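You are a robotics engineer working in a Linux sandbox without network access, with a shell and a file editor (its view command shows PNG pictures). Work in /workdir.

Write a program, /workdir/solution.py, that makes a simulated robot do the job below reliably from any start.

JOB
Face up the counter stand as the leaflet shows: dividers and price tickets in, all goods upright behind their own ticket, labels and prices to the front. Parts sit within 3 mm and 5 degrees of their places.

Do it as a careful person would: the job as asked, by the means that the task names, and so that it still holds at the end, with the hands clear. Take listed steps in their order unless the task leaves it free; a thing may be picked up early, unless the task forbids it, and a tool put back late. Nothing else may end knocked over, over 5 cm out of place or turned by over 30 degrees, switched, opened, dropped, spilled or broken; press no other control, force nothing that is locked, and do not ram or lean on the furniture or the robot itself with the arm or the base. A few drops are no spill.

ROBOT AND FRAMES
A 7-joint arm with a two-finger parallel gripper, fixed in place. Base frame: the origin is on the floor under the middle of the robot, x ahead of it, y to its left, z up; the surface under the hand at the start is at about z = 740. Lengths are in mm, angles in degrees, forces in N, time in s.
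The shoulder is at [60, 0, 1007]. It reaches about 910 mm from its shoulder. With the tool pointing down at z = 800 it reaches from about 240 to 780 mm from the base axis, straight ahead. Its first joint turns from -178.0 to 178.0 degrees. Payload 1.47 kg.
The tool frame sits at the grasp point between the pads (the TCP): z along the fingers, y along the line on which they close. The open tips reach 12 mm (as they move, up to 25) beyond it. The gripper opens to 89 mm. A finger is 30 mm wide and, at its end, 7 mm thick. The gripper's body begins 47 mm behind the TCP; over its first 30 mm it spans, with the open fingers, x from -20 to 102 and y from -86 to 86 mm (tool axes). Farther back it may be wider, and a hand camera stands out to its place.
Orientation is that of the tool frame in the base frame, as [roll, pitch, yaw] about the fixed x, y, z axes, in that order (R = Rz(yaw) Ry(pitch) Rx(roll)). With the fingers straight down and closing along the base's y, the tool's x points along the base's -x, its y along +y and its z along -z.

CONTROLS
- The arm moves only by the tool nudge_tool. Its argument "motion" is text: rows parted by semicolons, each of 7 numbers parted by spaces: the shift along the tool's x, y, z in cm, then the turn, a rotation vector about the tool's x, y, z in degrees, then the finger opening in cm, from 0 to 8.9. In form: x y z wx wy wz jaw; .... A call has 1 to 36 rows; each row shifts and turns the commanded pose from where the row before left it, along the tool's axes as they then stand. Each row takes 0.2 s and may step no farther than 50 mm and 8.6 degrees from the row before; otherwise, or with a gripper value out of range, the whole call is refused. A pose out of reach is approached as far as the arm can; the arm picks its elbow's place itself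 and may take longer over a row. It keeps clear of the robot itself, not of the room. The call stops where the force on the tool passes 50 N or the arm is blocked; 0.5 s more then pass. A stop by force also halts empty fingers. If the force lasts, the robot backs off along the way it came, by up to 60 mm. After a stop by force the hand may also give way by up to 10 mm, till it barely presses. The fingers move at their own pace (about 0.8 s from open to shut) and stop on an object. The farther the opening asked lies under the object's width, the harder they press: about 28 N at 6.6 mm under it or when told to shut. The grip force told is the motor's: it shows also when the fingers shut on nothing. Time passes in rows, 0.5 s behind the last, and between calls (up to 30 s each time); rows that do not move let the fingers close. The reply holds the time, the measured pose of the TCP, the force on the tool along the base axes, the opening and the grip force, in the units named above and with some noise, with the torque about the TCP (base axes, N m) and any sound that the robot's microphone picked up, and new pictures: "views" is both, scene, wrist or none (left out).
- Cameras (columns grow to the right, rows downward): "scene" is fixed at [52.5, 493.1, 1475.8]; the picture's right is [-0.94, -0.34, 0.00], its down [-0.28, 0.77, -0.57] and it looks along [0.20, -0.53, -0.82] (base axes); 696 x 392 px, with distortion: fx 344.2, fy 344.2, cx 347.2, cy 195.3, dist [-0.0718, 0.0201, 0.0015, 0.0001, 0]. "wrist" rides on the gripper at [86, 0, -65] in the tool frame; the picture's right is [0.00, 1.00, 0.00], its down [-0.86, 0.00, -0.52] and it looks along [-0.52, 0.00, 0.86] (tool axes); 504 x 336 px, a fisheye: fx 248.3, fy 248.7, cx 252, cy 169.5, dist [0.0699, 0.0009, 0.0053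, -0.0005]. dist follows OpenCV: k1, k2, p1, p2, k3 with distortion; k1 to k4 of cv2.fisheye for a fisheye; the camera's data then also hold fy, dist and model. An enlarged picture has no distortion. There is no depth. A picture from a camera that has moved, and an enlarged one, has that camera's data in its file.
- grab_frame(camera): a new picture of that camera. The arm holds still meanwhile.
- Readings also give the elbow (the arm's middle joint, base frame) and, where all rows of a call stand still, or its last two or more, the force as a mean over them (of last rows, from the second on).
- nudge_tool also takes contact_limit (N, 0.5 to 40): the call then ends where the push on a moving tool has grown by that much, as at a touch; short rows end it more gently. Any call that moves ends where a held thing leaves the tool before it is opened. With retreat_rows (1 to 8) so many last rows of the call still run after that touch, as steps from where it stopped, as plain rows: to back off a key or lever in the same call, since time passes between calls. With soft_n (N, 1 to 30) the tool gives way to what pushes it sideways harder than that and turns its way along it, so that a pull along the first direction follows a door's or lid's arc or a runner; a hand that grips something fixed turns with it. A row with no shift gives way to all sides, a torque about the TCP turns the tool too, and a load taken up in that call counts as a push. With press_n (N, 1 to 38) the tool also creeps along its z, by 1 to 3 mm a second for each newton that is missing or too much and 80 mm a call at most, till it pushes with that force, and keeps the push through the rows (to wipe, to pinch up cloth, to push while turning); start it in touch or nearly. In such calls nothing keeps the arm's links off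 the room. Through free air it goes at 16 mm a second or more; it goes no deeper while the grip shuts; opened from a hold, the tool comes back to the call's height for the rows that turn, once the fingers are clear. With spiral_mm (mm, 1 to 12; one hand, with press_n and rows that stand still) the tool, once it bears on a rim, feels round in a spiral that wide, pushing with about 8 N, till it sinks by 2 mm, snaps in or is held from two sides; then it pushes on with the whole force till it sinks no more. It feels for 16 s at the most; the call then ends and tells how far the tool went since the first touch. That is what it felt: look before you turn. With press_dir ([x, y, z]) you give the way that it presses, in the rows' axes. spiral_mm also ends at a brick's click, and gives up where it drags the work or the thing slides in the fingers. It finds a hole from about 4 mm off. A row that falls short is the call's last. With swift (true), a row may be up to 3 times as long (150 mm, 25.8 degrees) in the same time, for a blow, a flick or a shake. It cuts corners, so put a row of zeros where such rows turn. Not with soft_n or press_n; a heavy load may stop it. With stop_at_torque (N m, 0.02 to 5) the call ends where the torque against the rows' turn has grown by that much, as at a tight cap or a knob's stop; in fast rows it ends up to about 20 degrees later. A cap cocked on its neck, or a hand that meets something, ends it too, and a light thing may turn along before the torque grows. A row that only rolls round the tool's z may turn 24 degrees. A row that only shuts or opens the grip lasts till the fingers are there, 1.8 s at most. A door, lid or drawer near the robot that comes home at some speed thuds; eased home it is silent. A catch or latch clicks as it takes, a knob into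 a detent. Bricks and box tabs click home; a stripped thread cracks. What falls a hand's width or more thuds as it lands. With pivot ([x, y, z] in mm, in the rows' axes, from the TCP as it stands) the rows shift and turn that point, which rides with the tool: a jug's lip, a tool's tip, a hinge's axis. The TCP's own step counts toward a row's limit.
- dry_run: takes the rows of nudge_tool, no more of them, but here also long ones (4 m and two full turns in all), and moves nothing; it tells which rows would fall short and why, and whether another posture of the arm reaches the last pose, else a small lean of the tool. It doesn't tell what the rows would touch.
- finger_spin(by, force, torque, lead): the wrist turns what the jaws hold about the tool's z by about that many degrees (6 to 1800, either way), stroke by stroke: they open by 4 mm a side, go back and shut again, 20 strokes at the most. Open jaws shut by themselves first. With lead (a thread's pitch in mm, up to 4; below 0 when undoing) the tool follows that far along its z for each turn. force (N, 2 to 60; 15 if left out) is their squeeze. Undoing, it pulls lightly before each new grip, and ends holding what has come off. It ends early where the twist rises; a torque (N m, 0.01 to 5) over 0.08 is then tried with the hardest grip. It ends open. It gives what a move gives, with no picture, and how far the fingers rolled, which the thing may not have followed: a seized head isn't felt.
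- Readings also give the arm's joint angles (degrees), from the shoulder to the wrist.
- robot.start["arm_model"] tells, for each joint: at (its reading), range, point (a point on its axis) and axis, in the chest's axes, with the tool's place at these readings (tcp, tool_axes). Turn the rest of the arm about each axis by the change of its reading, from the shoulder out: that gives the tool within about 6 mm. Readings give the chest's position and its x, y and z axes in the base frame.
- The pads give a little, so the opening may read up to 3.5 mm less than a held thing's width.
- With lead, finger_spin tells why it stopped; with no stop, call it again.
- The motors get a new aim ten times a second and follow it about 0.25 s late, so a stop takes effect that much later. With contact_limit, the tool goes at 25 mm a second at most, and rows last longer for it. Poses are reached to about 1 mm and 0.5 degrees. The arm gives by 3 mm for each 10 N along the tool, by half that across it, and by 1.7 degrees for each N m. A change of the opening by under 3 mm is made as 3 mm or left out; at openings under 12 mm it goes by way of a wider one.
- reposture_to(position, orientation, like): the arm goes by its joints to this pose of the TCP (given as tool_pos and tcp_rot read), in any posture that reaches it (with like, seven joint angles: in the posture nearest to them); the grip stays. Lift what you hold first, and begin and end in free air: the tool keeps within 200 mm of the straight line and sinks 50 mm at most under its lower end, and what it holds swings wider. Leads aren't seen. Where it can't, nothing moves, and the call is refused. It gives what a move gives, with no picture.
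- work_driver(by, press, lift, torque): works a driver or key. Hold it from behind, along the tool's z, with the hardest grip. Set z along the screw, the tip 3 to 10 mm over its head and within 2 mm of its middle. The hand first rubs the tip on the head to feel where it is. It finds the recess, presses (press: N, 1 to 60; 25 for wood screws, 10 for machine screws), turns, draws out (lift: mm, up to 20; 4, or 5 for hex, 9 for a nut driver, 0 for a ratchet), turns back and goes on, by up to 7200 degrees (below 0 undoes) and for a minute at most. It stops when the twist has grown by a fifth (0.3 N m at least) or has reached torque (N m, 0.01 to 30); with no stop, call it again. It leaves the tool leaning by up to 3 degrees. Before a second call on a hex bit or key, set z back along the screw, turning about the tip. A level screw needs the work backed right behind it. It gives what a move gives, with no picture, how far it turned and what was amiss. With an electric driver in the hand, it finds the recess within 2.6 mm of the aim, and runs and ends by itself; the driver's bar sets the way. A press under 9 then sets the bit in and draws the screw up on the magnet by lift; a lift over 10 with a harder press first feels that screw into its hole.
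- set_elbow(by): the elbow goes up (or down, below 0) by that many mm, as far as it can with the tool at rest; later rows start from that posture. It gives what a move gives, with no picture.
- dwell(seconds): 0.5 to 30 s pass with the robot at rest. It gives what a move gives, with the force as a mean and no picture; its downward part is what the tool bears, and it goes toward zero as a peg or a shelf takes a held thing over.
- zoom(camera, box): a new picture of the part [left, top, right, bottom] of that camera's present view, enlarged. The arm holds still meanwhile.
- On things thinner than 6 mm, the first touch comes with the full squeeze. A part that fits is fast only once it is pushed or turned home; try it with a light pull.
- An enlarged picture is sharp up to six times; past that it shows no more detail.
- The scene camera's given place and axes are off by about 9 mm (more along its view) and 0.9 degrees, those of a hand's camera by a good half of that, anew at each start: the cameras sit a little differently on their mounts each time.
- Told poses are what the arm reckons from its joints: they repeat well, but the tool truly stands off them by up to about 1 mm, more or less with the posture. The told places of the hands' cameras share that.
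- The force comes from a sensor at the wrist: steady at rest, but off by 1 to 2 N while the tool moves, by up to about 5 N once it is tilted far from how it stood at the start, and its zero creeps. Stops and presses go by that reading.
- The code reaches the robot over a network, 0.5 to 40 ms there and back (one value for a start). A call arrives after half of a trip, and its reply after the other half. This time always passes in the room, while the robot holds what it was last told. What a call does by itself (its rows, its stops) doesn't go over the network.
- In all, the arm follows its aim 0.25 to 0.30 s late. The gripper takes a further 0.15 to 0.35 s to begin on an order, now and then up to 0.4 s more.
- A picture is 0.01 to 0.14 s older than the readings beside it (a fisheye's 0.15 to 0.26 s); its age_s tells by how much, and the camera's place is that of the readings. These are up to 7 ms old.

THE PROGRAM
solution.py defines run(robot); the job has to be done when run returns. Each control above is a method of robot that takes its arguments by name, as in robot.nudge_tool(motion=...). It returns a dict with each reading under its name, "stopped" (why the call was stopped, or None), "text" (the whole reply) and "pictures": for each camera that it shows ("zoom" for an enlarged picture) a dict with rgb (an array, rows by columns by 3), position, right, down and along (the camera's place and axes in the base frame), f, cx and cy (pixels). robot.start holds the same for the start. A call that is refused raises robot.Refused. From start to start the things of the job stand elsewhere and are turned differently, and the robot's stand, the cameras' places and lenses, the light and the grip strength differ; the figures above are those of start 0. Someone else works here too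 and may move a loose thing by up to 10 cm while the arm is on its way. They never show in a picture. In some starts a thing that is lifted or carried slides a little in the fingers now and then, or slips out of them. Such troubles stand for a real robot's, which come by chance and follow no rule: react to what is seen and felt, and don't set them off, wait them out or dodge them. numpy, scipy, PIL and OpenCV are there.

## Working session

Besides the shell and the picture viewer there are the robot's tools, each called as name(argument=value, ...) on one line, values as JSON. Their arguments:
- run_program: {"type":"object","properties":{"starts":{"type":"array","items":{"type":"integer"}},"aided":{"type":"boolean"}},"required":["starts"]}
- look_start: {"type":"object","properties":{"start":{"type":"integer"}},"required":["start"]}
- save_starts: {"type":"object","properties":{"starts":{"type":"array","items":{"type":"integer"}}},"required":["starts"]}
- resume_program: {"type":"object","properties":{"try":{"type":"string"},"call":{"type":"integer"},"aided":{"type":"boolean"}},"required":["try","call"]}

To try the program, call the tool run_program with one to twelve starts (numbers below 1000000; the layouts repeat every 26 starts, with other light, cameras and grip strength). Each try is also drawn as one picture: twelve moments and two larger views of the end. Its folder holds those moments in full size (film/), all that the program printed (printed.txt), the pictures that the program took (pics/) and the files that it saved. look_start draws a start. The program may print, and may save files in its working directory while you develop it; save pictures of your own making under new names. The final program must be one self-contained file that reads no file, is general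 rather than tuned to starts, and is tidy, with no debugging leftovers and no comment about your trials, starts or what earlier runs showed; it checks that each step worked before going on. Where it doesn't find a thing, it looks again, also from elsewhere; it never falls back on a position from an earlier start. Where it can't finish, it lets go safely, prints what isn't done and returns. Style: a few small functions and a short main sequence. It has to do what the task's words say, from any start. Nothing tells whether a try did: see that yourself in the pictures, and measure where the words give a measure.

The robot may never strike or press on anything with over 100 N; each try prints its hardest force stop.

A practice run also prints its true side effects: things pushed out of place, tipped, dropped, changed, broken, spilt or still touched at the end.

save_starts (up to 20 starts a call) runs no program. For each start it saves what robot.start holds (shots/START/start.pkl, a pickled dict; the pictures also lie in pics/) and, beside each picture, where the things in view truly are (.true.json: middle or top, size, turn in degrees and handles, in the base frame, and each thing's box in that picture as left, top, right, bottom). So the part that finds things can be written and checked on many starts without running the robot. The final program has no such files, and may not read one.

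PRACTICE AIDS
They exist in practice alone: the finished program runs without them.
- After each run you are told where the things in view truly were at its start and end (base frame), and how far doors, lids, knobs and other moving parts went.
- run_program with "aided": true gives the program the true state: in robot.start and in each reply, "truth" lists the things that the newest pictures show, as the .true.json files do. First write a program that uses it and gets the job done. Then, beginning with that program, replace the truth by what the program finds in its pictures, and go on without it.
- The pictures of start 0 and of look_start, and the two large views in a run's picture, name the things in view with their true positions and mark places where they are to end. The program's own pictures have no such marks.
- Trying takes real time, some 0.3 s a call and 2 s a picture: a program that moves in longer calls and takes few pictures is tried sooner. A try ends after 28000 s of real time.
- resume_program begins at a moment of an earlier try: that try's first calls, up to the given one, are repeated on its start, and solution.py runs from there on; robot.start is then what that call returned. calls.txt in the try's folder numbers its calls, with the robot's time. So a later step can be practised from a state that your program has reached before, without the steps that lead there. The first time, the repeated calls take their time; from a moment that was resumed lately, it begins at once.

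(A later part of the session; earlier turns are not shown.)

```bash
cd /workdir && cat dev/src/f_move.py dev/src/g_survey.py
```

```text
# ---------------------------------------------------------------- moving among the things

CLUTTER = 150.0  # Things that are no part of the job are taken to be no higher than this above the counter.


def raised(pose, height):
    return frame(height * Z) @ pose


class Counter:
    """What is known of the things on the counter, and safe moves among them."""

    def __init__(self, robot):
        self.arm = Arm(robot)
        self.things = []
        self.stand = Thing(STAND, frame(TABLE * Z))
        self.home = self.stand.pose
        self.white = np.zeros(3)
        self.in_hand = None
        self.spots = []
        self.column = frame(self.arm.kinematics.shoulder * (1, 1, 0)), [lathe([(112, TABLE), (112, 1130)])]
        self.setbacks = 0
        self.chance = np.random.default_rng(0)

    @property
    def held(self):
        return next((thing for thing in self.things if thing.held), None)

    @property
    def ceiling(self):
        """The height above the counter over which the way is free, also when something has been moved."""
        return max([CLUTTER] + [thing.corners(0)[:, 2].max() - TABLE for thing in self.things if thing.place])

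    def whims(self, count):
        """Random costs that grow with the setbacks, so that a new try differs from those that failed."""
        return 1.5 * np.clip(self.setbacks - 1, 0, 4) * self.chance.random(count)

    def distance(self, place):
        return np.linalg.norm((put(self.stand.pose, place.pose[:3, 3]) - self.arm.kinematics.shoulder)[:2])

    def before_stand(self, distance):
        """A point just over the counter, so far from the stand toward the robot."""
        middle = self.stand.pose[:3, 3]
        return middle + distance * toward(heading(self.arm.kinematics.shoulder - middle)) + 30 * Z

    def of_kind(self, kind):
        return [thing for thing in self.things if thing.kind is kind]

    def set_stand(self, pose):
        """Take the stand, with all that is in it, to be at this pose."""
        for thing in self.things:
            if thing.place and not thing.held:
                thing.pose = pose @ inverse(self.stand.pose) @ thing.pose
        self.stand.pose = pose

    def bodies(self, *apart_from):
        return [thing.body for thing in self.things if thing not in apart_from and not thing.held]

    def load(self):
        """Points on the hand and on what it holds, in the tool's axes."""
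        carried = [put(self.in_hand, solid.skin(10)) for solid in self.held.kind.solids] if self.held else []
        return np.concatenate([hand_points(self.arm.gap)] + carried)

    def room(self, tools, points, floor, *apart_from):
        """For each pose of the tool, the least distance of its points from the things, the robot and a floor."""
        points, bodies = put_each(np.asarray(tools), points), self.bodies(*apart_from) + [self.column]
        return np.minimum(clearance(points, bodies), points[..., 2].min(1) - TABLE - floor)

    def hover(self, tool, least, floor=20):
        """The pose at least so far above this one at which the hand and its load are well clear."""
        poses = [raised(tool, height) for height in np.arange(least, 260, 10)]
        room = self.room(poses, self.load(), floor)
        return poses[np.minimum(room, 15).argmax()]

    def stations(self, joints):
        """Postures above this one, and drawn in toward the robot, that have everything over the clutter."""
        kinematics = self.arm.kinematics
        pose = kinematics.forward(joints[None])[0][0]
        rise = max(0, TABLE + self.ceiling + 25 - put(pose, self.load())[:, 2].min())
        inward = -toward(heading(pose[:3, 3] - kinematics.shoulder))
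        shifts = [(rise + up) * Z + back * inward for back in (0, 50, 110) for up in (0, 50, 100)]
        postures, usable = kinematics.solve([frame(shift) @ pose for shift in shifts], joints)
        usable[0] |= rise == 0
        return sorted(zip(np.linalg.norm(shifts, axis=1)[usable], map(tuple, postures[usable])))

    def leg_room(self, start, end, floor):
        path = np.linspace(start, end, 3 + int(np.abs(np.subtract(end, start)) @ (4, 4, 2, 3, 2, 2, 1) / 10))
        tools, elbow = self.arm.kinematics.forward(path)[0], self.arm.kinematics.elbow_room(path)
        return min(*self.room(tools, self.load()[::2], floor), *elbow[elbow < elbow[0]])

    def route(self, goal):
        """Postures that lead up, over everything and down to a posture."""
        start = self.arm.joints
        ends = [[(length, via) for length, via in self.stations(end)
                 if self.leg_room(end, via, 0) > min(6, self.leg_room(end, end, 0) - 2)] for end in (start, goal)]
        pairs = sorted(itertools.product(*ends), key=lambda pair: pair[0][0] + pair[1][0])
        ways = [(first, second) for (_, first), (_, second) in pairs]
        ways += [(first, tall(first), tall(second), second) for first, second in ways[:9]]
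        for needed, way in itertools.product((14, 5), ways):
            if all(self.leg_room(a, b, self.ceiling - 14) > needed for a, b in itertools.pairwise(way)):
                return np.array([*way, goal])
        raise Trouble("no clear way")

    def travel(self, goal):
        """Take the tool to a pose in free air."""
        arm = self.arm
        distance, angle = apart(arm.pose, goal)
        joints, usable = arm.kinematics.solve(goal, arm.joints)
        if (distance < 120 and angle < 25 and usable[0] and strain(joints)[0] < strain(arm.joints[None])[0] + 1
                and self.leg_room(arm.joints, joints[0], 0) > min(6, self.leg_room(arm.joints, arm.joints, 0) - 2)):
            arm.glide(goal, stride=12 if self.held else 25)
            return arm.check()
        joints, usable = arm.kinematics.solve(goal)
        if not usable[0]:
            raise Trouble("a pose is out of reach")
        route = self.route(joints[0])
        if self.held:
            arm.glide(arm.kinematics.forward(route[:1])[0][0], stride=10)
            arm.check()
        for posture, following in itertools.pairwise(route[bool(self.held):]):
            if min(np.abs(posture - arm.joints).max(), np.abs(posture - following).max()) > 0.5:
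                arm.swing(posture)
        arm.swing(route[-1])
        arm.send([])

    def go_and_look(self, target, side, distance, lean=0, subject=None):
        """Take the camera to where it sees a point from about this side, and the subject hidden the least."""
        options = grid(range(-180, 180, 15), (-35, -20, -8, 5, 18, 30), (0, 50))
        poses = np.array([look_pose(target, side + way, tilt, distance + more) for way, tilt, more in options])
        joints, usable = self.arm.kinematics.solve(poses)
        cost = np.abs(options - (0, lean, 0)) @ (1 / 20, 1 / 15, 1 / 30) + strain(joints) + self.whims(len(poses))
        cost[np.abs(options[:, 0]) > 75] += 6
        cost[~usable | (self.room(poses, self.load()[::3], CLUTTER - 10) < 25)] = np.inf
        if not np.isfinite(cost).any():
            raise Trouble("no place to look from")
        best = np.argsort(cost)[:min(60, np.isfinite(cost).sum())]
        if subject:
            cost[best] -= [14 * subject.shown(put(pose, CAMERA[:3, 3]), self.bodies(subject)) for pose in poses[best]]
        self.travel(poses[best[cost[best].argmin()]])
# ---------------------------------------------------------------- the first look round

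def white_of(views):
    """The colour that white has in these pictures."""
    pixels = np.concatenate([view.log.reshape(-1, 3) for view in views])
    least = pixels.min(1)
    return chroma(np.median(pixels[least >= np.percentile(least, 98)], 0))


def sweep(counter, bearings):
    """Pictures of the counter from high up, at these bearings from the robot."""
    kinematics, views = counter.arm.kinematics, []
    above = kinematics.shoulder * (1, 1, 0) + (TABLE + 330) * Z
    poses = np.array([hand_pose(above + 340 * toward(bearing), bearing, -47) for bearing in bearings])
    for pose in poses[kinematics.solve(poses)[1]]:
        counter.travel(pose)
        views.append(counter.arm.snap())
    return views


def look_round(counter, middle, radius, sides, distance=340):
    """Pictures of a patch of the counter from several sides; side 0 is the one away from the robot."""
    views = []
    for side in sides:
        counter.go_and_look(middle, heading(middle - counter.arm.kinematics.shoulder) + side, distance, 5)
        views.append(counter.arm.snap(middle + radius * toward(np.arange(0, 360, 30))))
    return views


def calibrate(counter):
    """Learn how the camera sits on the hand by looking at the stand from all round. Returns the pictures."""
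    arm, stand = counter.arm, counter.stand
    views, seen = [], []
    for side, lean in ((180, -20), (75, 0), (25, 12), (-25, -20), (-75, 0)):
        counter.go_and_look(stand.middle, heading(-stand.pose[:3, 1]) + side, 290, lean)
        views.append(arm.snap(stand.corners(5)))
        alone = Thing(STAND, stand.pose)
        if fit(alone, views[-1:], [], stand.pose, (24, 24, 10, 1, 1, 4)) < SEEN:
            raise Trouble("the stand is not where it was seen")
        seen.append(alone.pose)

    def poses_for(state):
        return [view.camera @ inverse(view.camera @ small(state[6:])) @ stand.pose @ small(state[:6]) for view in views]

    def misfit(state):
        steps = [step_between(a, b) * (1, 1, 0.5, 2, 2, 2) for a, b in zip(seen, poses_for(state))]
        return np.r_[np.ravel(steps), state * (0, 0, 0.5, 9, 9, 0, 0.05, 0.05, 0.05, 0.3, 0.3, 0.3)]

    rough = optimize.least_squares(misfit, np.zeros(12), loss="soft_l1").x
    fine, support = align(functools.partial(edges_in_sight, stand, []), views,
                          lambda state: poses_for(rough + state), (5, 5, 1, 0.1, 0.1, 1, 5, 5, 5, 1, 1, 1), 2)
    if support < 0.75:
        raise Trouble("the pictures of the stand do not agree")
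    stand.pose = stand.pose @ small((rough + fine)[:6])
    arm.mount = arm.mount @ small((rough + fine)[6:])
    return views


def find_stand(counter, views, check):
    """Set the stand where the pictures best show it and a check bears it out. Returns what the check returns."""
    last = counter.stand.pose
    for _, seen in best_first(pair for view in views for pair in find(STAND, [view], counter.white, [], 18))[:5]:
        counter.set_stand(flat(*seen.pose[:2, 3], last[2, 3], heading(seen.pose[:3, 0])))
        with contextlib.suppress(Trouble):
            return check(counter)
    counter.set_stand(last)
    raise Lost(counter.stand)


def add_things(counter, kinds, views):
    """Add as many things of these kinds as the job takes, as far as the pictures show them."""
    for kind in kinds:
        for _ in range(sum(place.kind is kind for place in PLACES)):
            counter.things += [thing for _, thing in find(kind, views, counter.white, counter.things)[:1]]


def survey(counter):
    """Find the stand, learn the camera's place, and find all that is to go in. Returns the things."""
    wide = sweep(counter, (-15, 18, 51, 84))
    counter.white = white_of(wide)
    counter.things = [counter.stand]
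    near = find_stand(counter, wide, calibrate)
    counter.home = counter.stand.pose
    for view in wide + near:
        view.camera = view.told @ counter.arm.mount
    close = look_round(counter, counter.before_stand(85), 190, (-140, 140, 0))
    add_things(counter, GOODS[::-1] + [DIVIDER], wide + close)
    add_things(counter, TICKETS, near + close)
    return counter.things
```

```bash
cd /workdir && cat dev/src/h_hand.py dev/src/i_job.py
```

```text
# ---------------------------------------------------------------- close looks

def measure(counter, thing, view, reach):
    """Measure a resting thing in a new picture, along with the last ones if it has not moved. Tells if it is there."""
    before, others = thing.pose, counter.bodies(thing)
    if measure_resting(thing, [view], others, reach) < SEEN:
        thing.pose = before
        return False
    earlier = [old for old in thing.views if old is not view and apart(before, thing.pose)[0] < 8]
    thing.views = earlier[-1:] + [view]
    if len(thing.views) > 1:
        thing.pose = before
        measure_resting(thing, thing.views, others, 4)
    return True


def measure_stand(counter, view, reach=8):
    """Measure the stand in a picture, by its own edges and by those of the things that have been seen in it."""
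    stand, carried = counter.stand, [counter.held.body] if counter.held else []
    edges = edges_in_sight(stand, counter.bodies(stand) + carried, view, stand.pose)
    rows = [edges[clearance(put(stand.pose, edges[:, None, :3]), counter.bodies(stand)) > 1.2]]
    for thing in counter.things:
        if thing.place and thing.views:
            edges = edges_in_sight(thing, counter.bodies(thing) + carried, view, thing.pose)
            rows.append(moved(inverse(stand.pose) @ thing.pose, edges[::3 if isinstance(thing.kind, Good) else 1]))
    edges, spread = np.concatenate(rows), (reach, reach, 0.01, 0.01, 0.01, reach / 3)
    pose, support = best_pose(lambda *_: edges, stand.pose, [view], stand.pose, spread)
    if support < SEEN - 0.1:
        raise Lost(stand)
    counter.set_stand(pose)


def measure_held(counter, view, lifted):
    """Measure how the held thing sits in the fingers. Once it is lifted, it may have slid down."""
    thing, tool, others = counter.held, counter.arm.pose, counter.bodies()
    axes = flat(*put(tool, (tip_reach(view.gap) - 9) * Z), heading(tool[:3, 1]) - 90)
    thing.pose = tool @ counter.in_hand
    if lifted:
        slide(thing, view, others, axes)
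    along, down = (0.5, 1) if lifted else (2, 0.3)
    fit(thing, [view], others, axes, (along, 1, down, 1, 0.5, 4 if isinstance(thing.kind, Good) else 0.5))
    counter.in_hand = inverse(tool) @ thing.pose


def sides_to_look_from(counter, thing):
    bearing = heading(thing.middle - counter.arm.kinematics.shoulder)
    if thing.place:
        front = heading(-counter.stand.pose[:3, 1])
        nearer = np.copysign(1, wrap(bearing + 180 - front))
        return front + nearer * np.array((60, -60, 35, -35) if thing.kind is DIVIDER else (0, 25, -25, 0))
    if isinstance(thing.kind, Plate):
        return heading(thing.pose[:3, 0]) + np.array((20, 170, -40, 140) if thing.kind.price else (50, -130, 130, -50))
    return bearing + np.array((0, 150, -100, 70))


def inspect(counter, thing):
    """Look closely at a thing till its place and the way that it faces are known."""
    thing.faced, thing.views, misses = False, [], 0
    for side in sides_to_look_from(counter, thing):
        counter.go_and_look(thing.middle, side, 230, 15, thing)
        if thing.place:
            measure_stand(counter, counter.arm.snap(counter.stand.corners(0)))
        view = counter.arm.snap(thing.corners(15))
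        if measure(counter, thing, view, 8):
            read_print(thing, view, counter.bodies(thing))
            if len(thing.kind.turns) == 1 or thing.faced and measure(counter, thing, view, 2):
                return
        elif (misses := misses + 1) == 2:
            break
    raise Lost(thing)


# ---------------------------------------------------------------- choosing a grip

Move = collections.namedtuple("Move", "grip width place goal")
SLACK = 12  # The fingers open so much wider than what they take or leave.
OVER_STAND = 120  # A thing is kept above this height till the stand has been seen below it.


def points_down(grip, pose=frame()):
    """Whether a grip on a thing at this pose comes from above."""
    return (pose @ grip.pose)[2, 2] < -0.55


def awkwardness(counter, thing, poses, grips, height=70):
    """The cost of coming down from a height on the thing, at each pose with its grip; infinite where it cannot be."""
    kinematics = counter.arm.kinematics
    tools, widths = poses @ np.array([grip.pose for grip in grips]), np.array([grip.width for grip in grips])
    costs = np.where(tools[:, 2, 2] < -0.55, 0.0, np.inf)
    if np.isfinite(costs).any():
        above, clear = kinematics.solve(raised(tools[costs == 0], height))
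        joints, usable = kinematics.solve(tools[costs == 0], above)
        costs[costs == 0] = np.where(usable & clear, np.maximum(strain(joints), strain(above)), np.inf)
    known = spatial.ConvexHull(np.concatenate([other.corners(25)[:, :2] for other in counter.things]
                                              + [[kinematics.shoulder[:2]]])).equations
    for width in set(widths[np.isfinite(costs)]):
        some, points = np.isfinite(costs) & (widths == width), hand_points(round(width + SLACK))
        room = np.min([counter.room(raised(tools[some], up), points, 5, thing) for up in (0, 20, 45)], 0)
        points = put_each(tools[some], points[::5])
        astray = np.minimum((points[..., :2] @ known[:, :2].T + known[:, 2]).max(2), TABLE + CLUTTER - points[..., 2])
        costs[some] += np.where(room > 1.5, np.maximum(8 - room, 0) / 1.5 + np.maximum(astray.max(1), 0) / 6, np.inf)
    return costs


def free_spots(counter, thing):
    """Where goods have stood, and where this one is, unless other things are there."""
    spots = counter.spots + [thing.pose[:3, 3]] * bool(thing.upright and not thing.place)
    return [spot for spot in spots if clearance(np.array([[spot + 30 * Z]]), counter.bodies(thing))[0] > 35]


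def handier_poses(counter, thing):
    """Poses in which a lying good can be laid down, with the same side up, and then be stood up with ease."""
    lying = thing.kind.rests[1] @ frame(-thing.kind.middle) @ turn(Z, 180 - heading(thing.pose[2]))
    poses = np.array([flat(*spot[:2] + shift, TABLE + 3, yaw) @ lying for yaw in range(0, 360, 20)
                      for spot in free_spots(counter, thing) + [thing.middle] for shift in grid(*[(-25, 0, 25)] * 2)])
    skin = np.concatenate([solid.skin(12) for solid in thing.kind.solids])
    poses = poses[clearance(put_each(poses, skin), counter.bodies(thing)) > 12]
    grip = min(filter(points_down, thing.kind.grips), key=lambda grip: (lying @ grip.pose)[2, 2])
    costs = awkwardness(counter, thing, poses, [grip] * len(poses))
    return poses[np.argsort(costs)[:min(40, (costs < 6).sum())]]


def stopovers(counter, thing, taking, goals):
    """The easiest moves of a thing to these poses, given the cost of taking it with each grip."""
    grips = thing.kind.grips
    fitting = [k for k in np.argsort(taking)[:np.isfinite(taking).sum()] for goal in goals[:1]
               if points_down(grips[k], goal)]
    options = list(itertools.product(fitting[:6], goals))
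    if options:
        costs = awkwardness(counter, thing, np.array([goal for _, goal in options]), [grips[k] for k, _ in options])
        costs += [taking[k] for k, _ in options]
        for k, goal in (options[index] for index in np.argsort(costs)[:min(12, np.isfinite(costs).sum())]):
            yield Move(grips[k].pose, grips[k].width, None, goal)


def plan(counter, thing, place):
    """The easiest move of a thing to its place, or else to a free spot from which it can be moved on."""
    grips = thing.kind.grips
    taking = awkwardness(counter, thing, thing.pose, grips) + [grip.cost for grip in grips] + counter.whims(len(grips))
    goal, height = counter.stand.pose @ place.pose, OVER_STAND + 40 - place.pose[2, 3]
    leaving = awkwardness(counter, thing, goal, grips, height)
    if thing.kind is DIVIDER:
        leaving = np.maximum(leaving, awkwardness(counter, thing, goal @ DIVIDER.way_in[-1][0], grips, height))
    if not np.isfinite(leaving).any() and counter.distance(place) > 720:
        raise TooFar("the place is out of reach")
    best = np.argmin(taking + leaving)
    if np.isfinite(taking + leaving)[best] and (thing.upright or not counter.spots):
        return Move(grips[best].pose, grips[best].width, place, None)
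    if isinstance(thing.kind, Good):
        standing = [flat(*spot, yaw) for spot in free_spots(counter, thing) for yaw in range(0, 360, 20)]
        for move in stopovers(counter, thing, taking, standing):
            if np.isfinite(awkwardness(counter, thing, move.goal, grips) + leaving).any():
                return move
        for move in stopovers(counter, thing, taking, [] if thing.upright else handier_poses(counter, thing)):
            return move
    raise Trouble(f"no grip takes the {thing.kind.name} to its place")


# ---------------------------------------------------------------- taking and leaving

def lower(arm, tool, limit):
    """Go over a pose and down to it, the last bit slowly. Returns how far above it a touch stopped the tool."""
    height = arm.pose[2, 3] - tool[2, 3]
    if height < 8 or arm.glide(raised(tool, height), raised(tool, 6), stride=5, contact_limit=limit):
        arm.glide(tool, stride=1.5, contact_limit=limit)
    return arm.pose[2, 3] - tool[2, 3] if arm.reading["stopped"] else 0.0


def touch_down(arm, depth):
    """Unless something has been touched already, go on down slowly, so far at the most. Tells if there is a touch."""
    return arm.reading["stopped"] or not arm.glide(raised(arm.pose, -depth), stride=1.5, contact_limit=5)


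def rise(counter):
    """Go straight up till the hand and its load are clear."""
    clear = counter.hover(counter.arm.pose, 0)
    if apart(clear, counter.arm.pose)[0] > 1:
        counter.arm.glide(clear, stride=12)


def take(counter, thing, move):
    arm = counter.arm
    arm.set_jaw(move.width + SLACK)
    counter.travel(counter.hover(thing.pose @ move.grip, 35))
    if not measure(counter, thing, arm.snap(thing.corners(12)), 5):
        raise Trouble(f"the {thing.kind.name} is not seen under the hand")
    if lower(arm, thing.pose @ move.grip, 5) > 1:
        raise Trouble(f"the fingers met something at the {thing.kind.name}")
    arm.set_jaw(0)
    if isinstance(thing.kind, Good) and thing.upright and not thing.place:
        counter.spots.append(thing.pose[:3, 3])
    off_centre = step_between(arm.pose, thing.pose @ move.grip) * (1, 0, 1, 0, 1, 0)
    counter.in_hand = small(off_centre) @ inverse(move.grip)
    thing.held, thing.views, thing.taken_from = True, [], (thing.pose, thing.place)
    thing.place = None
    check_hold(counter, lifted=False)
    at_first = counter.in_hand
    if arm.glide(raised(arm.pose, 25), stride=5):
        rise(counter)
    check_hold(counter)
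    if apart(at_first, counter.in_hand)[0] > 10:
        put_back(counter)
        raise Trouble(f"the {thing.kind.name} slid too far in the fingers")


def feel_hold(counter):
    """Make sure that the fingers do not shut on nothing."""
    arm, thing = counter.arm, counter.held
    if arm.reading["stopped"]:
        arm.set_jaw(0)
    thing.pose = arm.pose @ counter.in_hand
    if arm.reading["finger_gap"] < 1.5:
        thing.held, thing.disturbed = False, True
        if apart(thing.pose, thing.taken_from[0])[0] > 80:
            raise Lost(thing)
        thing.pose, thing.place = thing.taken_from
        raise Trouble(f"the {thing.kind.name} slipped out")


def check_hold(counter, extra=(), lifted=True):
    """Measure the held thing in a picture that also shows some more points, and return the picture."""
    feel_hold(counter)
    view = counter.arm.snap(np.concatenate([counter.held.corners(10), *extra]))
    measure_held(counter, view, lifted)
    return view


def leave(counter, move, misses):
    """Set the held thing down at the move's place or goal, looking before each leg of the way in.

    A plate that keeps missing its slot is aimed a little to either side."""
    arm, thing = counter.arm, counter.held
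    aside = frame(isinstance(thing.kind, Plate) * (0, 0, 0.9, -0.9)[misses % 4] * X)

    def goal():
        return counter.stand.pose @ move.place.pose if move.place else move.goal

    def tool(offset):
        level = flat(*goal()[:3, 3], heading(goal()[:3, 0]))
        return level @ aside @ offset @ inverse(level) @ goal() @ inverse(counter.in_hand)

    counter.travel(counter.hover(tool(thing.kind.way_in[0][0]), 0, OVER_STAND if move.place else 20))
    for leg, (offset, short) in enumerate(thing.kind.way_in):
        view = check_hold(counter, [put(goal(), grid((-70, 70), (-70, 70), [0]))])
        if move.place:
            with contextlib.suppress(Lost if leg else ()):
                measure_stand(counter, view, 5)
        if lower(arm, tool(offset), 7) > short:
            raise Trouble(f"the {thing.kind.name} met something on its way in")
    if thing.kind is DIVIDER:
        arm.glide(tool(nose_down(0.3, 5, 1.5)), stride=2, contact_limit=7)
    if isinstance(thing.kind, Good) and not touch_down(arm, 15):
        raise Trouble(f"the {thing.kind.name} found nothing to stand on")
    let_go(counter, goal(), move.place)


def let_go(counter, pose, place):
    thing = counter.held
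    counter.arm.set_jaw(counter.arm.gap + SLACK - 2)
    thing.pose, thing.held, thing.place = pose, False, place
    rise(counter)


def put_back(counter):
    """Set the held thing down where it was taken from."""
    check_hold(counter)
    pose, place = counter.held.taken_from
    pose = counter.stand.pose @ place.pose if place else pose
    tool = pose @ inverse(counter.in_hand)
    if np.linalg.norm((tool - counter.arm.pose)[:2, 3]) > 15:
        counter.travel(counter.hover(tool, 30))
    lower(counter.arm, raised(tool, -2.5), 7)
    touch_down(counter.arm, 30)
    counter.held.disturbed = True
    let_go(counter, pose, place)
# ---------------------------------------------------------------- the job

def look_at_stand(counter):
    stand = counter.stand
    counter.go_and_look(stand.middle, heading(-stand.pose[:3, 1]), 300)
    measure_stand(counter, counter.arm.snap(stand.corners(20)), 15)


def search_stand(counter):
    """Find the stand again after it has been moved."""
    if counter.held and isinstance(counter.held.kind, Good) and not counter.held.taken_from[1]:
        put_back(counter)
    for thing in counter.things:
        if thing.place and isinstance(thing.kind, Good):
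            thing.views = []
    with contextlib.suppress(Lost):
        return look_at_stand(counter)
    with contextlib.suppress(Lost):
        return find_stand(counter, look_round(counter, counter.stand.middle, 230, (180, 130, -130)), look_at_stand)
    return find_stand(counter, sweep(counter, (-20, 5, 35, 65, 95)), look_at_stand)


def draw_stand_in(counter):
    """Slide the stand by a side wall to where it was first seen, turned a little toward the robot."""
    arm, stand, home = counter.arm, counter.stand, counter.home
    bearing = heading(home[:3, 3] - arm.kinematics.shoulder)
    away = np.clip(wrap(heading(home[:3, 1]) - bearing), -26, 26)
    goal = frame(1.5 * away * toward(bearing + 90)) @ home @ turn(Z, -away)
    costs = np.sum([awkwardness(counter, stand, pose, STAND.grips) for pose in (stand.pose, goal)], 0)
    costs += [grip.cost for grip in STAND.grips]
    distance, angle = apart(stand.pose, goal)
    if np.isinf(costs.min()) or distance < 15 and angle < 5:
        raise Trouble("the stand cannot be brought nearer")
    grip = STAND.grips[costs.argmin()]
    arm.set_jaw(grip.width + SLACK)
    counter.travel(counter.hover(stand.pose @ grip.pose, 70))
    measure_stand(counter, arm.snap(stand.corners(0)))
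    if lower(arm, stand.pose @ grip.pose, 5) > 1:
        raise Trouble("the fingers met something at the stand")
    arm.set_jaw(0)
    arm.glide(goal @ grip.pose, stride=4, contact_limit=30)
    arm.set_jaw(grip.width + SLACK)
    slid = arm.pose @ inverse(grip.pose)
    counter.set_stand(flat(*slid[:2, 3], home[2, 3], heading(slid[:3, 0])))
    rise(counter)
    look_at_stand(counter)


def wider_looks(counter, near):
    """Sets of pictures: from round a point, then from round the stand, then of the whole counter."""
    yield look_round(counter, near * (1, 1, 0) + (TABLE + 30) * Z, 190, (0, 130, -130))
    yield look_round(counter, counter.before_stand(120), 230, (60, 180, -60))
    yield sweep(counter, (-20, 5, 35, 65, 95))


def search(counter, kind, near):
    """Find a thing that has been moved, dropped or overlooked. What seems to be one is checked from close by."""
    counter.arm.set_jaw(OPEN)
    wrong = []
    for views in wider_looks(counter, near):
        found = best_first(pair for some in [views] + [[view] for view in views]
                           for pair in find(kind, some, counter.white, counter.things))
        new = (thing for _, thing in found if all(np.linalg.norm(thing.middle - spot) > 15 for spot in wrong))
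        for thing in itertools.islice(new, 4):
            wrong.append(thing.middle)
            thing.disturbed = True
            with contextlib.suppress(Trouble):
                inspect(counter, thing)
                counter.things.append(thing)
                return
    raise Missing(f"no {kind.name} was found")


def sits(counter, thing, place, leeway):
    """Whether a thing is within so many mm of a place. It cannot sit too low, so that is put down to the measuring."""
    middle = frame(thing.kind.middle)
    x, y, z, *turned = step_between(counter.stand.pose @ place.pose @ middle, thing.pose @ middle)
    return np.linalg.norm((x, y, max(z, 0))) < leeway and np.linalg.norm(turned) < 1.55 * leeway


def choose(counter, place):
    """The thing for a place: the one that is there, else the nearest, and an upright one before one that lies."""
    goal = put(counter.stand.pose, place.pose[:3, 3])
    if not any(thing.place in (None, place) for thing in counter.of_kind(place.kind)):
        search(counter, place.kind, goal)
    return min((thing for thing in counter.of_kind(place.kind) if thing.place in (None, place)),
               key=lambda thing: (thing.place is None, np.linalg.norm(thing.middle - goal) > 40,
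                                  np.linalg.norm(thing.middle - goal) / 100 + 4 * (not thing.upright) + counter.whims(1)[0]))


def recover(counter, trouble):
    """Get the hand clear, and look for what has gone missing."""
    lost = getattr(trouble, "thing", None)
    counter.setbacks += trouble is not None
    if counter.held:
        feel_hold(counter)
    rise(counter)
    if isinstance(trouble, TooFar):
        draw_stand_in(counter)
    elif lost is counter.stand:
        search_stand(counter)
    elif lost in counter.things:
        counter.things.remove(lost)
        search(counter, lost.kind, lost.middle)


def fill(counter, place):
    """Bring a thing of the right kind to a place and see that it sits there. Tells whether it does."""
    trouble, move, misses, counter.setbacks, leeway = None, None, 0, 0, 2.1
    for _ in range(14):
        try:
            recover(counter, trouble)
            trouble = None
            if counter.held and (move is None or misses > 3):
                put_back(counter)
            if not counter.held:
                thing = choose(counter, place)
                inspect(counter, thing)
                if sits(counter, thing, place, leeway):
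                    thing.place = place
                    return True
                leeway = min(leeway + 0.2 * bool(thing.place), 2.5)
                move, misses = plan(counter, thing, place), 0
                take(counter, thing, move)
            leave(counter, move, misses)
        except Trouble as new:
            print(f"{place.name}: {new}")
            trouble, misses = new, misses + 1
            if isinstance(new, Missing):
                break
    return False


def look_over(counter):
    """Look at the whole stand from two sides, and closely at what seems amiss. Returns the places that are filled."""
    stand, views = counter.stand, []
    counter.arm.set_jaw(OPEN)
    for side in (20, -20):
        counter.go_and_look(stand.middle, heading(-stand.pose[:3, 1]) + side, 290)
        views.append(counter.arm.snap(np.r_[stand.corners(0), raised(stand.pose, 200)[None, :3, 3]]))
        measure_stand(counter, views[-1])
    placed = [thing for thing in counter.things if thing.place]
    for thing, seen in zip(placed, map(copy.copy, placed)):
        support = measure_resting(seen, views, counter.bodies(thing), 3)
        if support < SEEN - 0.1 or not sits(counter, seen, thing.place, 2.7):
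            inspect(counter, thing)
    return [thing.place for thing in placed if sits(counter, thing, thing.place, 2.6)]


def attempt(step, counter):
    """Run a step till it goes through, recovering from each trouble. Returns what it returns, or else None."""
    trouble, counter.setbacks = None, 0
    for _ in range(5):
        try:
            recover(counter, trouble)
            return step(counter)
        except Trouble as new:
            print(new)
            trouble = new


def run(robot):
    counter, undone = Counter(robot), PLACES
    for _ in range(3 if attempt(survey, counter) else 0):
        for place in sorted(undone, key=lambda place: (place.rank, -counter.distance(place))):
            fill(counter, place)
        if counter.held:
            attempt(put_back, counter)
        seen = attempt(look_over, counter) or []
        undone = [place for place in PLACES if place not in seen]
        if not undone:
            break
    print("Not done: " + ", ".join(place.name for place in undone) if undone else "The stand is faced up.")
```

```bash
cd /workdir && cat dev/mk.sh dev/xu.py dev/xc.py dev/dl.py; cat dev/t_sv.py; head -40 runs/049_start0/log.txt | cut -c1-200
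```

```text
cd /workdir; cat dev/src/*.py dev/rec.py dev/spy.py dev/evf.py dev/xr.py dev/${1:-x9}.py > solution.py; python -m pyflakes solution.py 2>/dev/null | head; python -c "import ast;ast.parse(open('solution.py').read())"; date
_run=run
def run(robot):
    robot=Rec(robot); _R[0]=robot
    try:
        _run(robot)
        if robot.tr: print(_eval(robot.tr)); say(_eval(robot.tr))
    except Exception: print(traceback.format_exc()[-700:])
    robot.save()
WHAT=Good
PLACES_ALL=list(PLACES)
_travel=Counter.travel; _seen=set(); _rng=[None]
def _dropping(c,goal):
    th=c.held; arm=c.arm
    if _rng[0] is None and th: _rng[0]=np.random.default_rng(int(abs(c.stand.pose[0,3])*1000))
    if th and th.upright and id(th) not in _seen and not th.disturbed and len(_seen)<6:
        rng=_rng[0]; _seen.add(id(th)); _keep.append(th)
        if rng.random()<0.55:
            low=th.corners(0)[:,2].min()-TABLE; g=raised(arm.pose,max(rng.uniform(90,175)-low,1)); arm.glide(g,stride=12)
            side=rng.uniform(10,60); g=frame(side*toward(heading(c.stand.middle-th.middle)))@g
            if WHAT is Good: g=frame(g[:3,3])@turn(toward(rng.uniform(0,360)),14)@frame(axes=g[:3,:3])
            arm.glide(g); arm.set_jaw(arm.gap+4); arm.send([np.zeros(6)]*3); arm.set_jaw(0)
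            say('!! DROP',th.kind.name); raise Trouble('dropped '+th.kind.name)
    _travel(c,goal)
_keep=[]
Counter.travel=_dropping
_fill=fill
def fill(c,place):
    return _fill(c,place) if isinstance(place.kind,WHAT) else True
def run(robot):
    counter=Counter(robot); attempt(survey,counter); undone=[p for p in PLACES if isinstance(p.kind,WHAT)]
    for _ in range(2):
        undone=[p for p in sorted(undone, key=lambda place: (place.rank, -counter.distance(place))) if not fill(counter,p)]
    print('undone',[p.name for p in undone]); counter.go_and_look(counter.stand.middle,heading(-counter.stand.pose[:3,1]),330); counter.arm.snap()
_run=run
def run(robot):
    robot=Rec(robot); _R[0]=robot
    try: _run(robot)
    except Exception: print(traceback.format_exc()[-700:])
    robot.save()
import glob,pickle,sys,os,time,json
for _f in sorted(glob.glob('/workdir/dev/src/*.py')):
    exec(compile(open(_f).read(),_f,'exec'))
from mont import mont,load,bgr
np.set_printoptions(precision=2,suppress=True,linewidth=170)
def draw(v,P,col=(0,0,255),im=None,k=2):
    if im is None:
        im=np.clip(v.rgb[...,::-1]*235/np.percentile(v.rgb,99),0,255).astype(np.uint8)
        im=cv2.resize(im,None,fx=k,fy=k,interpolation=cv2.INTER_CUBIC)
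    if len(P):
        uv=v.pixels(P) if P.shape[1]==3 else P
        for u in uv:
            if np.abs(u).max()<5000: cv2.circle(im,tuple(int(round(((c+.5)*k-.5)*16)) for c in u),18,col,-1,cv2.LINE_AA,4)
    return im
_vi=View.__init__
def _init(self,p,m,g): _vi(self,p,m,g); self.rgb=p['rgb'].astype(np.float32)
View.__init__=_init
# python t_sv.py "[(run,start,p),...]": replays measure_stand and draws found / missed edges
from t_yaw import *
G=fill.__globals__; _bp=best_pose; got=[]
def bp(edges_in,pose,views,axes,spread):
    r=_bp(edges_in,pose,views,axes,spread); got[:]=[edges_in(views[0],pose),*r]; return r
G['best_pose']=bp
def replay(L,i):
    k=[s['name'] for s in L[i]['calls']].index('measure_stand'); c,name,args,kw=restore(L,i,k)
    for t in c.things: t.views=t.vn
    try: measure_stand(c,*args)
    except Lost: pass
    return c,args[0],*got
if __name__=='__main__':
  ims=[]; lab=[]; cache={}
  for run,start,i in eval(sys.argv[1]):
    if (run,start) not in cache: cache.clear(); cache[run,start]=load(run,start)
    L=cache[run,start]; c,view,E,pose,sup=replay(L,i); th=c.stand; th.pose=pose
    t=truth_of(th,L[i]['truth']); print(start,i,round(sup,2),(centre(th)-t['centre'])@turn(Z,t['yaw'])[:3,:3],wrap(heading(pose[:3,0])-t['yaw']).round(1))
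    off,s,sh=probe(view,E,th.pose,np.array([th.pose]),0.8); miss,w=peaks(off,s); ok=(w>.25)&(abs(miss)<off[:,-1]*.45)
    im=draw(view,put(th.pose,E[ok,:3]),(0,255,0),k=3); draw(view,put(th.pose,E[~ok,:3]),(0,0,255),im,k=3)
    im=cv2.resize(im,None,fx=900/max(im.shape),fy=900/max(im.shape),interpolation=cv2.INTER_AREA); ims.append(im); lab.append(f'{start}/{i} {sup:.2f}')
  mont(ims,min(len(ims),2),'a.png',1,lab)
    13 #13   p5    !! survey the stand is not where it was 0.30 0.43 0.38 0.52 0.24 0.29 0.36
    35 #24   p6    !! measure_stand the stand is not where it was 0.14
    86 #63   p14   !! search_stand the stand is not where it was 0.14 0.59 0.55 0.34 0.35 0.35 0.42 0.82
   108 #74   p15   !! measure_stand the stand is not where it was 0.13
   164 #113  p23   !! search_stand the stand is not where it was 0.13 0.39 0.85 0.56 0.51 0.33 0.34
   183 #123  p24   !! measure_stand the stand is not where it was 0.15
   233 #161  p32   !! search_stand the stand is not where it was 0.15 0.29 0.56 0.30 0.51 0.55 0.54 0.35 0.34 0.33
   251 #171  p33   !! measure_stand the stand is not where it was 0.15
   290 #192  p35   !! search_stand the robot refused reposture_to: it found no way there; nothing moved 0.15
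   300 #199  p36   !! search the robot refused reposture_to: it found no way there; nothing moved 
   308 #206  p37   !! search the robot refused reposture_to: it found no way there; nothing moved 
   317 #213  p38   !! search the robot refused reposture_to: it found no way there; nothing moved 
   326 #221  p39   !! search the robot refused reposture_to: it found no way there; nothing moved 
   337 #230  p40   !! search the robot refused reposture_to: it found no way there; nothing moved 
   346 #238  p41   !! search the robot refused reposture_to: it found no way there; nothing moved 
   356 #246  p42   !! search the robot refused reposture_to: it found no way there; nothing moved 
   363 #252  p43   !! search the robot refused reposture_to: it found no way there; nothing moved 
   370 #258  p44   !! search the robot refused reposture_to: it found no way there; nothing moved 
   379 #265  p45   !! search the robot refused reposture_to: it found no way there; nothing moved 
   389 #273  p46   !! search the robot refused reposture_to: it found no way there; nothing moved 
   395 #278  p47   !! search the robot refused reposture_to: it found no way there; nothing moved 
   404 #285  p48   !! search the robot refused reposture_to: it found no way there; nothing moved 
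   414 #293  p49   !! search the robot refused reposture_to: it found no way there; nothing moved 
   460 #321  p53   !! search the robot refused reposture_to: it found no way there; nothing moved 
   510 #351  p57   !! search the robot refused reposture_to: it found no way there; nothing moved 
   554 #376  p60   !! inspect the robot refused reposture_to: it found no way there; nothing moved 
   554 #376  p60   !! inspect the robot refused reposture_to: it found no way there; nothing moved 
   563 #383  p61   !! search the robot refused reposture_to: it found no way there; nothing moved 
   605 #406  p64   !! inspect the robot refused reposture_to: it found no way there; nothing moved 
   606 #407  p64   !! inspect the robot refused reposture_to: it found no way there; nothing moved 
   606 #407  p64   !! inspect the robot refused reposture_to: it found no way there; nothing moved 
   606 #407  p64   !! inspect the robot refused reposture_to: it found no way there; nothing moved 
   615 #413  p65   !! search the robot refused reposture_to: it found no way there; nothing moved 
   662 #441  p69   !! search the robot refused reposture_to: it found no way there; nothing moved 
   709 #469  p73   !! search the robot refused reposture_to: it found no way there; nothing moved 
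   758 #498  p77   !! search the robot refused reposture_to: it found no way there; nothing moved 
   760 #499  p77   !! search the robot refused reposture_to: it found no way there; nothing moved 
   762 #500  p77   !! search the robot refused reposture_to: it found no way there; nothing moved 
   807 #527  p81   !! search the robot refused reposture_to: it found no way there; nothing moved 0.24
   855 #556  p85   !! search the robot refused reposture_to: it found no way there; nothing moved 
```

```bash
cd /workdir/dev && cat t_v.py mont.py t_yaw.py rec.py spy.py | head -170; python t_v.py 49 "[(0,2),(0,3),(0,4),(0,5)]" 2 1.3
```

```text
from dl import *
ims=[];lab=[];cache={}
for s,i in eval(sys.argv[2]):
    if s not in cache: cache[s]=load(int(sys.argv[1]),s)
    ims.append(bgr(cache[s][i])); lab.append(f'{s}/{i}')
mont(ims,int(sys.argv[3]),'a.png',float(sys.argv[4]),lab)
import cv2, numpy as np, sys
def mont(files, cols, out, scale=1.0, labels=None):
    ims=[cv2.imread(f) if isinstance(f,str) else f for f in files]
    h=max(i.shape[0] for i in ims); w=max(i.shape[1] for i in ims)
    rows=(len(ims)+cols-1)//cols
    M=np.zeros((rows*h,cols*w,3),np.uint8)
    for k,i in enumerate(ims):
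        i=i.copy()
        if labels: cv2.putText(i,str(labels[k]),(5,20),0,0.7,(0,255,255),2)
        M[k//cols*h:k//cols*h+i.shape[0],k%cols*w:k%cols*w+i.shape[1]]=i
    if scale!=1: M=cv2.resize(M,None,fx=scale,fy=scale,interpolation=cv2.INTER_AREA if scale<1 else cv2.INTER_CUBIC)
    cv2.imwrite(out,M)
import pickle
def load(run): 
    import glob
    return pickle.load(open(glob.glob(f'/workdir/runs/{run:03d}_*/log.pkl')[0],'rb'))
def bgr(p,gain=None):
    im=p['rgb'][...,::-1].astype(np.float32)
    g=gain or 235/np.percentile(im,99)
    return np.clip(im*g,0,255).astype(np.uint8)
def load(run):
    import glob
    L=pickle.load(open(glob.glob(f'/workdir/runs/{run:03d}_*/log.pkl')[0],'rb'))
    for p in L:
        if 'jpg' in p: p['rgb']=cv2.imdecode(p.pop('jpg'),1)
    return L
def load(run,start='*'):
    import glob
    L=pickle.load(open(sorted(glob.glob(f'/workdir/runs/{run:03d}_start{start}/log.pkl'))[0],'rb'))
    for p in L:
        if 'jpg' in p: p['rgb']=cv2.imdecode(p.pop('jpg'),1)
    return L
from t_held import *
def restore(L,i,k=0):
    s=L[i]['calls'][k]; M=L[0]['mount']
    class C(Counter):
        def __init__(s): pass
    c=C(); c.things=[]; c.in_hand=s['in_hand']; c.spots=[]
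    class A: pass
    c.arm=A(); c.arm.pose=s['tool']
    V=lambda n:View(L[n],M,round(L[n]['gap']))
    for name,pose,faced,held,pl,vs_ in s['things']:
        t=Thing(KN[name],pose.copy()); t.faced,t.held,t.place=faced,held,PLACES[pl] if pl is not None else None; t.vn=vs_; c.things.append(t)
    c.stand=c.things[0]
    args=[c.things[a[1]] if isinstance(a,tuple) and a[0]=='thing' else V(a[1]) if isinstance(a,tuple) and a[0]=='view' else a for a in s['args']]
    return c,s['name'],args,s['kw']
def truth_of(th,T):
    T=[t for t in T if all(x in t['name'] for x in th.kind.name.split())]
    return min(T,key=lambda t:np.linalg.norm(centre(th)-t['centre']))
def unwrap(th,v):
    a,z=np.meshgrid(np.arange(-180,180,0.5)-90,np.arange(100,10,-0.25)); P=(th.kind.radius*toward(a)+z[...,None]*Z)
    W=put(th.pose,P); ok=(unit(v.eye-W)*(toward(a)@th.pose[:3,:3].T)).sum(-1)>0.1
    im=sample(v.rgb,v.pixels(W))*ok[...,None]
    return np.clip(im[...,::-1]*235/np.percentile(v.rgb,99),0,255).astype(np.uint8)
if __name__=='__main__':
    L=load(24,30); ims=[]; lab=[]
    for i in range(len(L)):
        if 'calls' in L[i] and L[i]['calls'][0]['name']=='measure':
            c,name,args,kw=restore(L,i); th=args[0]
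            if isinstance(th.kind,Good) and th.place and len(ims)<9:
                t=truth_of(th,L[i]['truth']); f=[x for x in L[i]['fits'] if x[0]==th.kind.name][-1][1]
                th.pose=flat(*f[:3,3],t['yaw']); ims.append(unwrap(th,args[1])); lab.append(i)
    mont(ims,3,'/workdir/dev/a.png',0.85,lab)
import pickle, time, traceback
class Rec:
    """development wrapper: records pictures and truth"""
    def __init__(s,robot):
        s.r=robot; s.start=robot.start; s.Refused=robot.Refused; s.log=[]; s.last=robot.start; s.tag=''; s.n=0; s.truth={}; s.tr=[]; s.t0=time.time()
        s.note(robot.start)
    def note(s,r):
        if 'finger_gap' in r: s.last=r
        tr=r.get('truth')
        if tr is not None: tr=tr['things'] if isinstance(tr,dict) else tr; s.tr=tr
        for k,p in r.get('pictures',{}).items():
            p=dict(p); p.update(tag=s.tag,truth=tr,gap=s.last['finger_gap'],cam=k,call=s.n,clock=s.last['clock']); s.log.append(p)
    def __getattr__(s,name):
        f=getattr(s.r,name)
        def call(**kw):
            r=f(**kw); s.n+=1; s.note(r)
            if r.get('stopped') and 'changed by as much' not in r['stopped']: say('STOP',name,r['stopped'][:150])
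            for l in r['text'].split('\n'):
                if 'sound' in l.lower() or 'heard' in l.lower(): say('SOUND',l[:150])
            return r
        return call
    def save(s):
        import cv2
        for p in s.log:
            if 'rgb' in p: p['jpg']=cv2.imencode('.png',p.pop('rgb'))[1]
        pickle.dump(s.log,open('log.pkl','wb'))
# development only: logs what the program measures beside the truth
_LOG=open('log.txt','w'); _C=[None]; _R=[None]
np.set_printoptions(precision=1,suppress=True,linewidth=200)
def say(*a): print(f'{_R[0].last["clock"]:6.0f} #{_R[0].n:<4d} p{len(_R[0].log)-1:<4d}',*a,file=_LOG,flush=True)
def _centre(th):
    P=np.concatenate([s.hull.points for s in th.kind.solids]); return put(th.pose,(P.min(0)+P.max(0))/2)
def _vs(th):
    T=[t for t in getattr(_R[0],'tr',[]) if all(x in t['name'] for x in th.kind.name.split())]
    if not T: return ''
    t=min(T,key=lambda t:np.linalg.norm(_centre(th)-t['centre'])); yaw=t['yaw']-90*('ticket' in th.kind.name)
    d=(_centre(th)-t['centre'])@turn(Z,yaw)[:3,:3]
    return f"err {d} yaw {wrap(heading(th.pose[:3,0])-yaw):.1f} tilt {np.degrees(np.arccos(min(1,th.pose[2,2]))):.1f}/{t['tilt']}"
_sup=[]
def _wrap(name,after):
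    f=globals()[name]
    def g(*a,**k):
        if name not in ('best_pose',): _sup.clear()
        if name in ('measure','measure_stand','measure_held'): _snap(name,a,k)
        try: r=f(*a,**k)
        except Trouble as t:
            if name!='best_pose': say('!!',name,t,_s())
            raise
        after(r,*a); return r
    globals()[name]=g
_vi=View.__init__
def _init(s,*a): _vi(s,*a); s.n=len(_R[0].log)-1
View.__init__=_init
def _snap(name,a,k):
    c=a[0]; things=c.things+[x for x in a if isinstance(x,Thing) and x not in c.things]; args=[('thing',things.index(x)) if isinstance(x,Thing) else ('view',x.n) if isinstance(x,View) else x for x in a[1:]]
    _R[0].log[-1].setdefault('calls',[]).append(dict(name=name,args=args,kw=k,in_hand=c.in_hand,tool=c.arm.pose,joints=c.arm.joints,spots=list(c.spots),taken_from=c.held and (c.held.taken_from[0],None),
        things=[(t.kind.name,t.pose.copy(),t.faced,t.held,PLACES.index(t.place) if t.place else None,[v.n for v in t.views]) for t in things]))
def _note(th): _R[0].log[-1].setdefault('fits',[]).append((th.kind.name,th.pose.copy(),th.held,th.faced))
def _s(): return ' '.join(f'{x:.2f}' for x in _sup)
_wrap('best_pose',lambda r,*a:_sup.append(r[1]))
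_wrap('measure',lambda r,c,th,*a:(say('  measure',th.kind.name,r,_s(),'faced'*th.faced,_vs(th)),_note(th)))
_wrap('measure_stand',lambda r,c,*a:(say('  stand',_s(),_vs(c.stand)),_note(c.stand)))
_mv=[None]
def _held(r,c,*a):
    th=c.held or _mv[1]; say('  held',_s(),'gap',_R[0].last['finger_gap'],'slid',step_between(np.eye(4),c.in_hand@_mv[0].grip),_vs(th)); _note(th)
_wrap('measure_held',_held)
def _plan(r,c,th,place): _mv[:]=[r,th]; say('PLAN',place.name,'direct' if r.place else 'stage' if r.goal[2,2]>.8 else 'TURN','lean',round(np.degrees(np.arccos(min(1,-r.grip[2,2])))),'side',round(heading(r.grip[:3,0])),'tipz',round(put(r.grip,tip_reach(r.width)*Z)[2]))
_wrap('plan',_plan)
_wrap('lower',lambda r,arm,tool,*a:say('  lower',round(r,1),'off',(arm.pose[:3,3]-tool[:3,3])@tool[:3,:3],step_between(tool,arm.pose)[3:],'F',arm.force,(arm.reading['stopped'] or '')[:60]))
def _sits(r,c,th,place,*a):
    if th.place: say('SITS',place.name,r,step_between(c.stand.pose@place.pose,th.pose))
_wrap('sits',_sits)
def _fromtruth(counter,kinds,views):
    T=[]
    for p in _R[0].log:
        for t in p['truth'] or []:
            if not any(t['name']==u['name'] and np.linalg.norm(np.subtract(t['centre'],u['centre']))<10 for u in T): T.append(t)
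    for kind in kinds:
        for t in T:
            if all(x in t['name'] for x in kind.name.split()):
                P=np.concatenate([s.hull.points for s in kind.solids]); R=turn(Z,t['yaw']-90*('ticket' in kind.name)) if isinstance(kind,Plate) else np.eye(4)
                if t['tilt']>45: R=turn(Z,t['yaw'])@turn(X,90)
                counter.things.append(Thing(kind,frame(np.add(t['centre'],(2,-2,0)))@R@frame(-(P.min(0)+P.max(0))/2)))

for _n in ('take','leave','inspect'): _wrap(_n,lambda *a:None)
_wrap('search',lambda r,c,kind,*a:say('SEARCHED',kind.name,[(t.middle.round(),t.upright) for t in c.of_kind(kind)]))
for _n in ('put_back','search_stand','look_over'): _wrap(_n,lambda r,*a,n=_n:say(n.upper(),r and [p.name for p in PLACES if p not in r]))
def _surveyed(r,c):
    _R[0].log[0]['mount']=c.arm.mount; _R[0].log[0]['white']=c.white; _R[0].log[0]['start']={k:v for k,v in _R[0].start.items() if k!='pictures'}
    say('SURVEY',len(r)); _R[0].log[0]['survey']=[(t.kind.name,t.pose.copy()) for t in r]
_wrap('survey',_surveyed)
```

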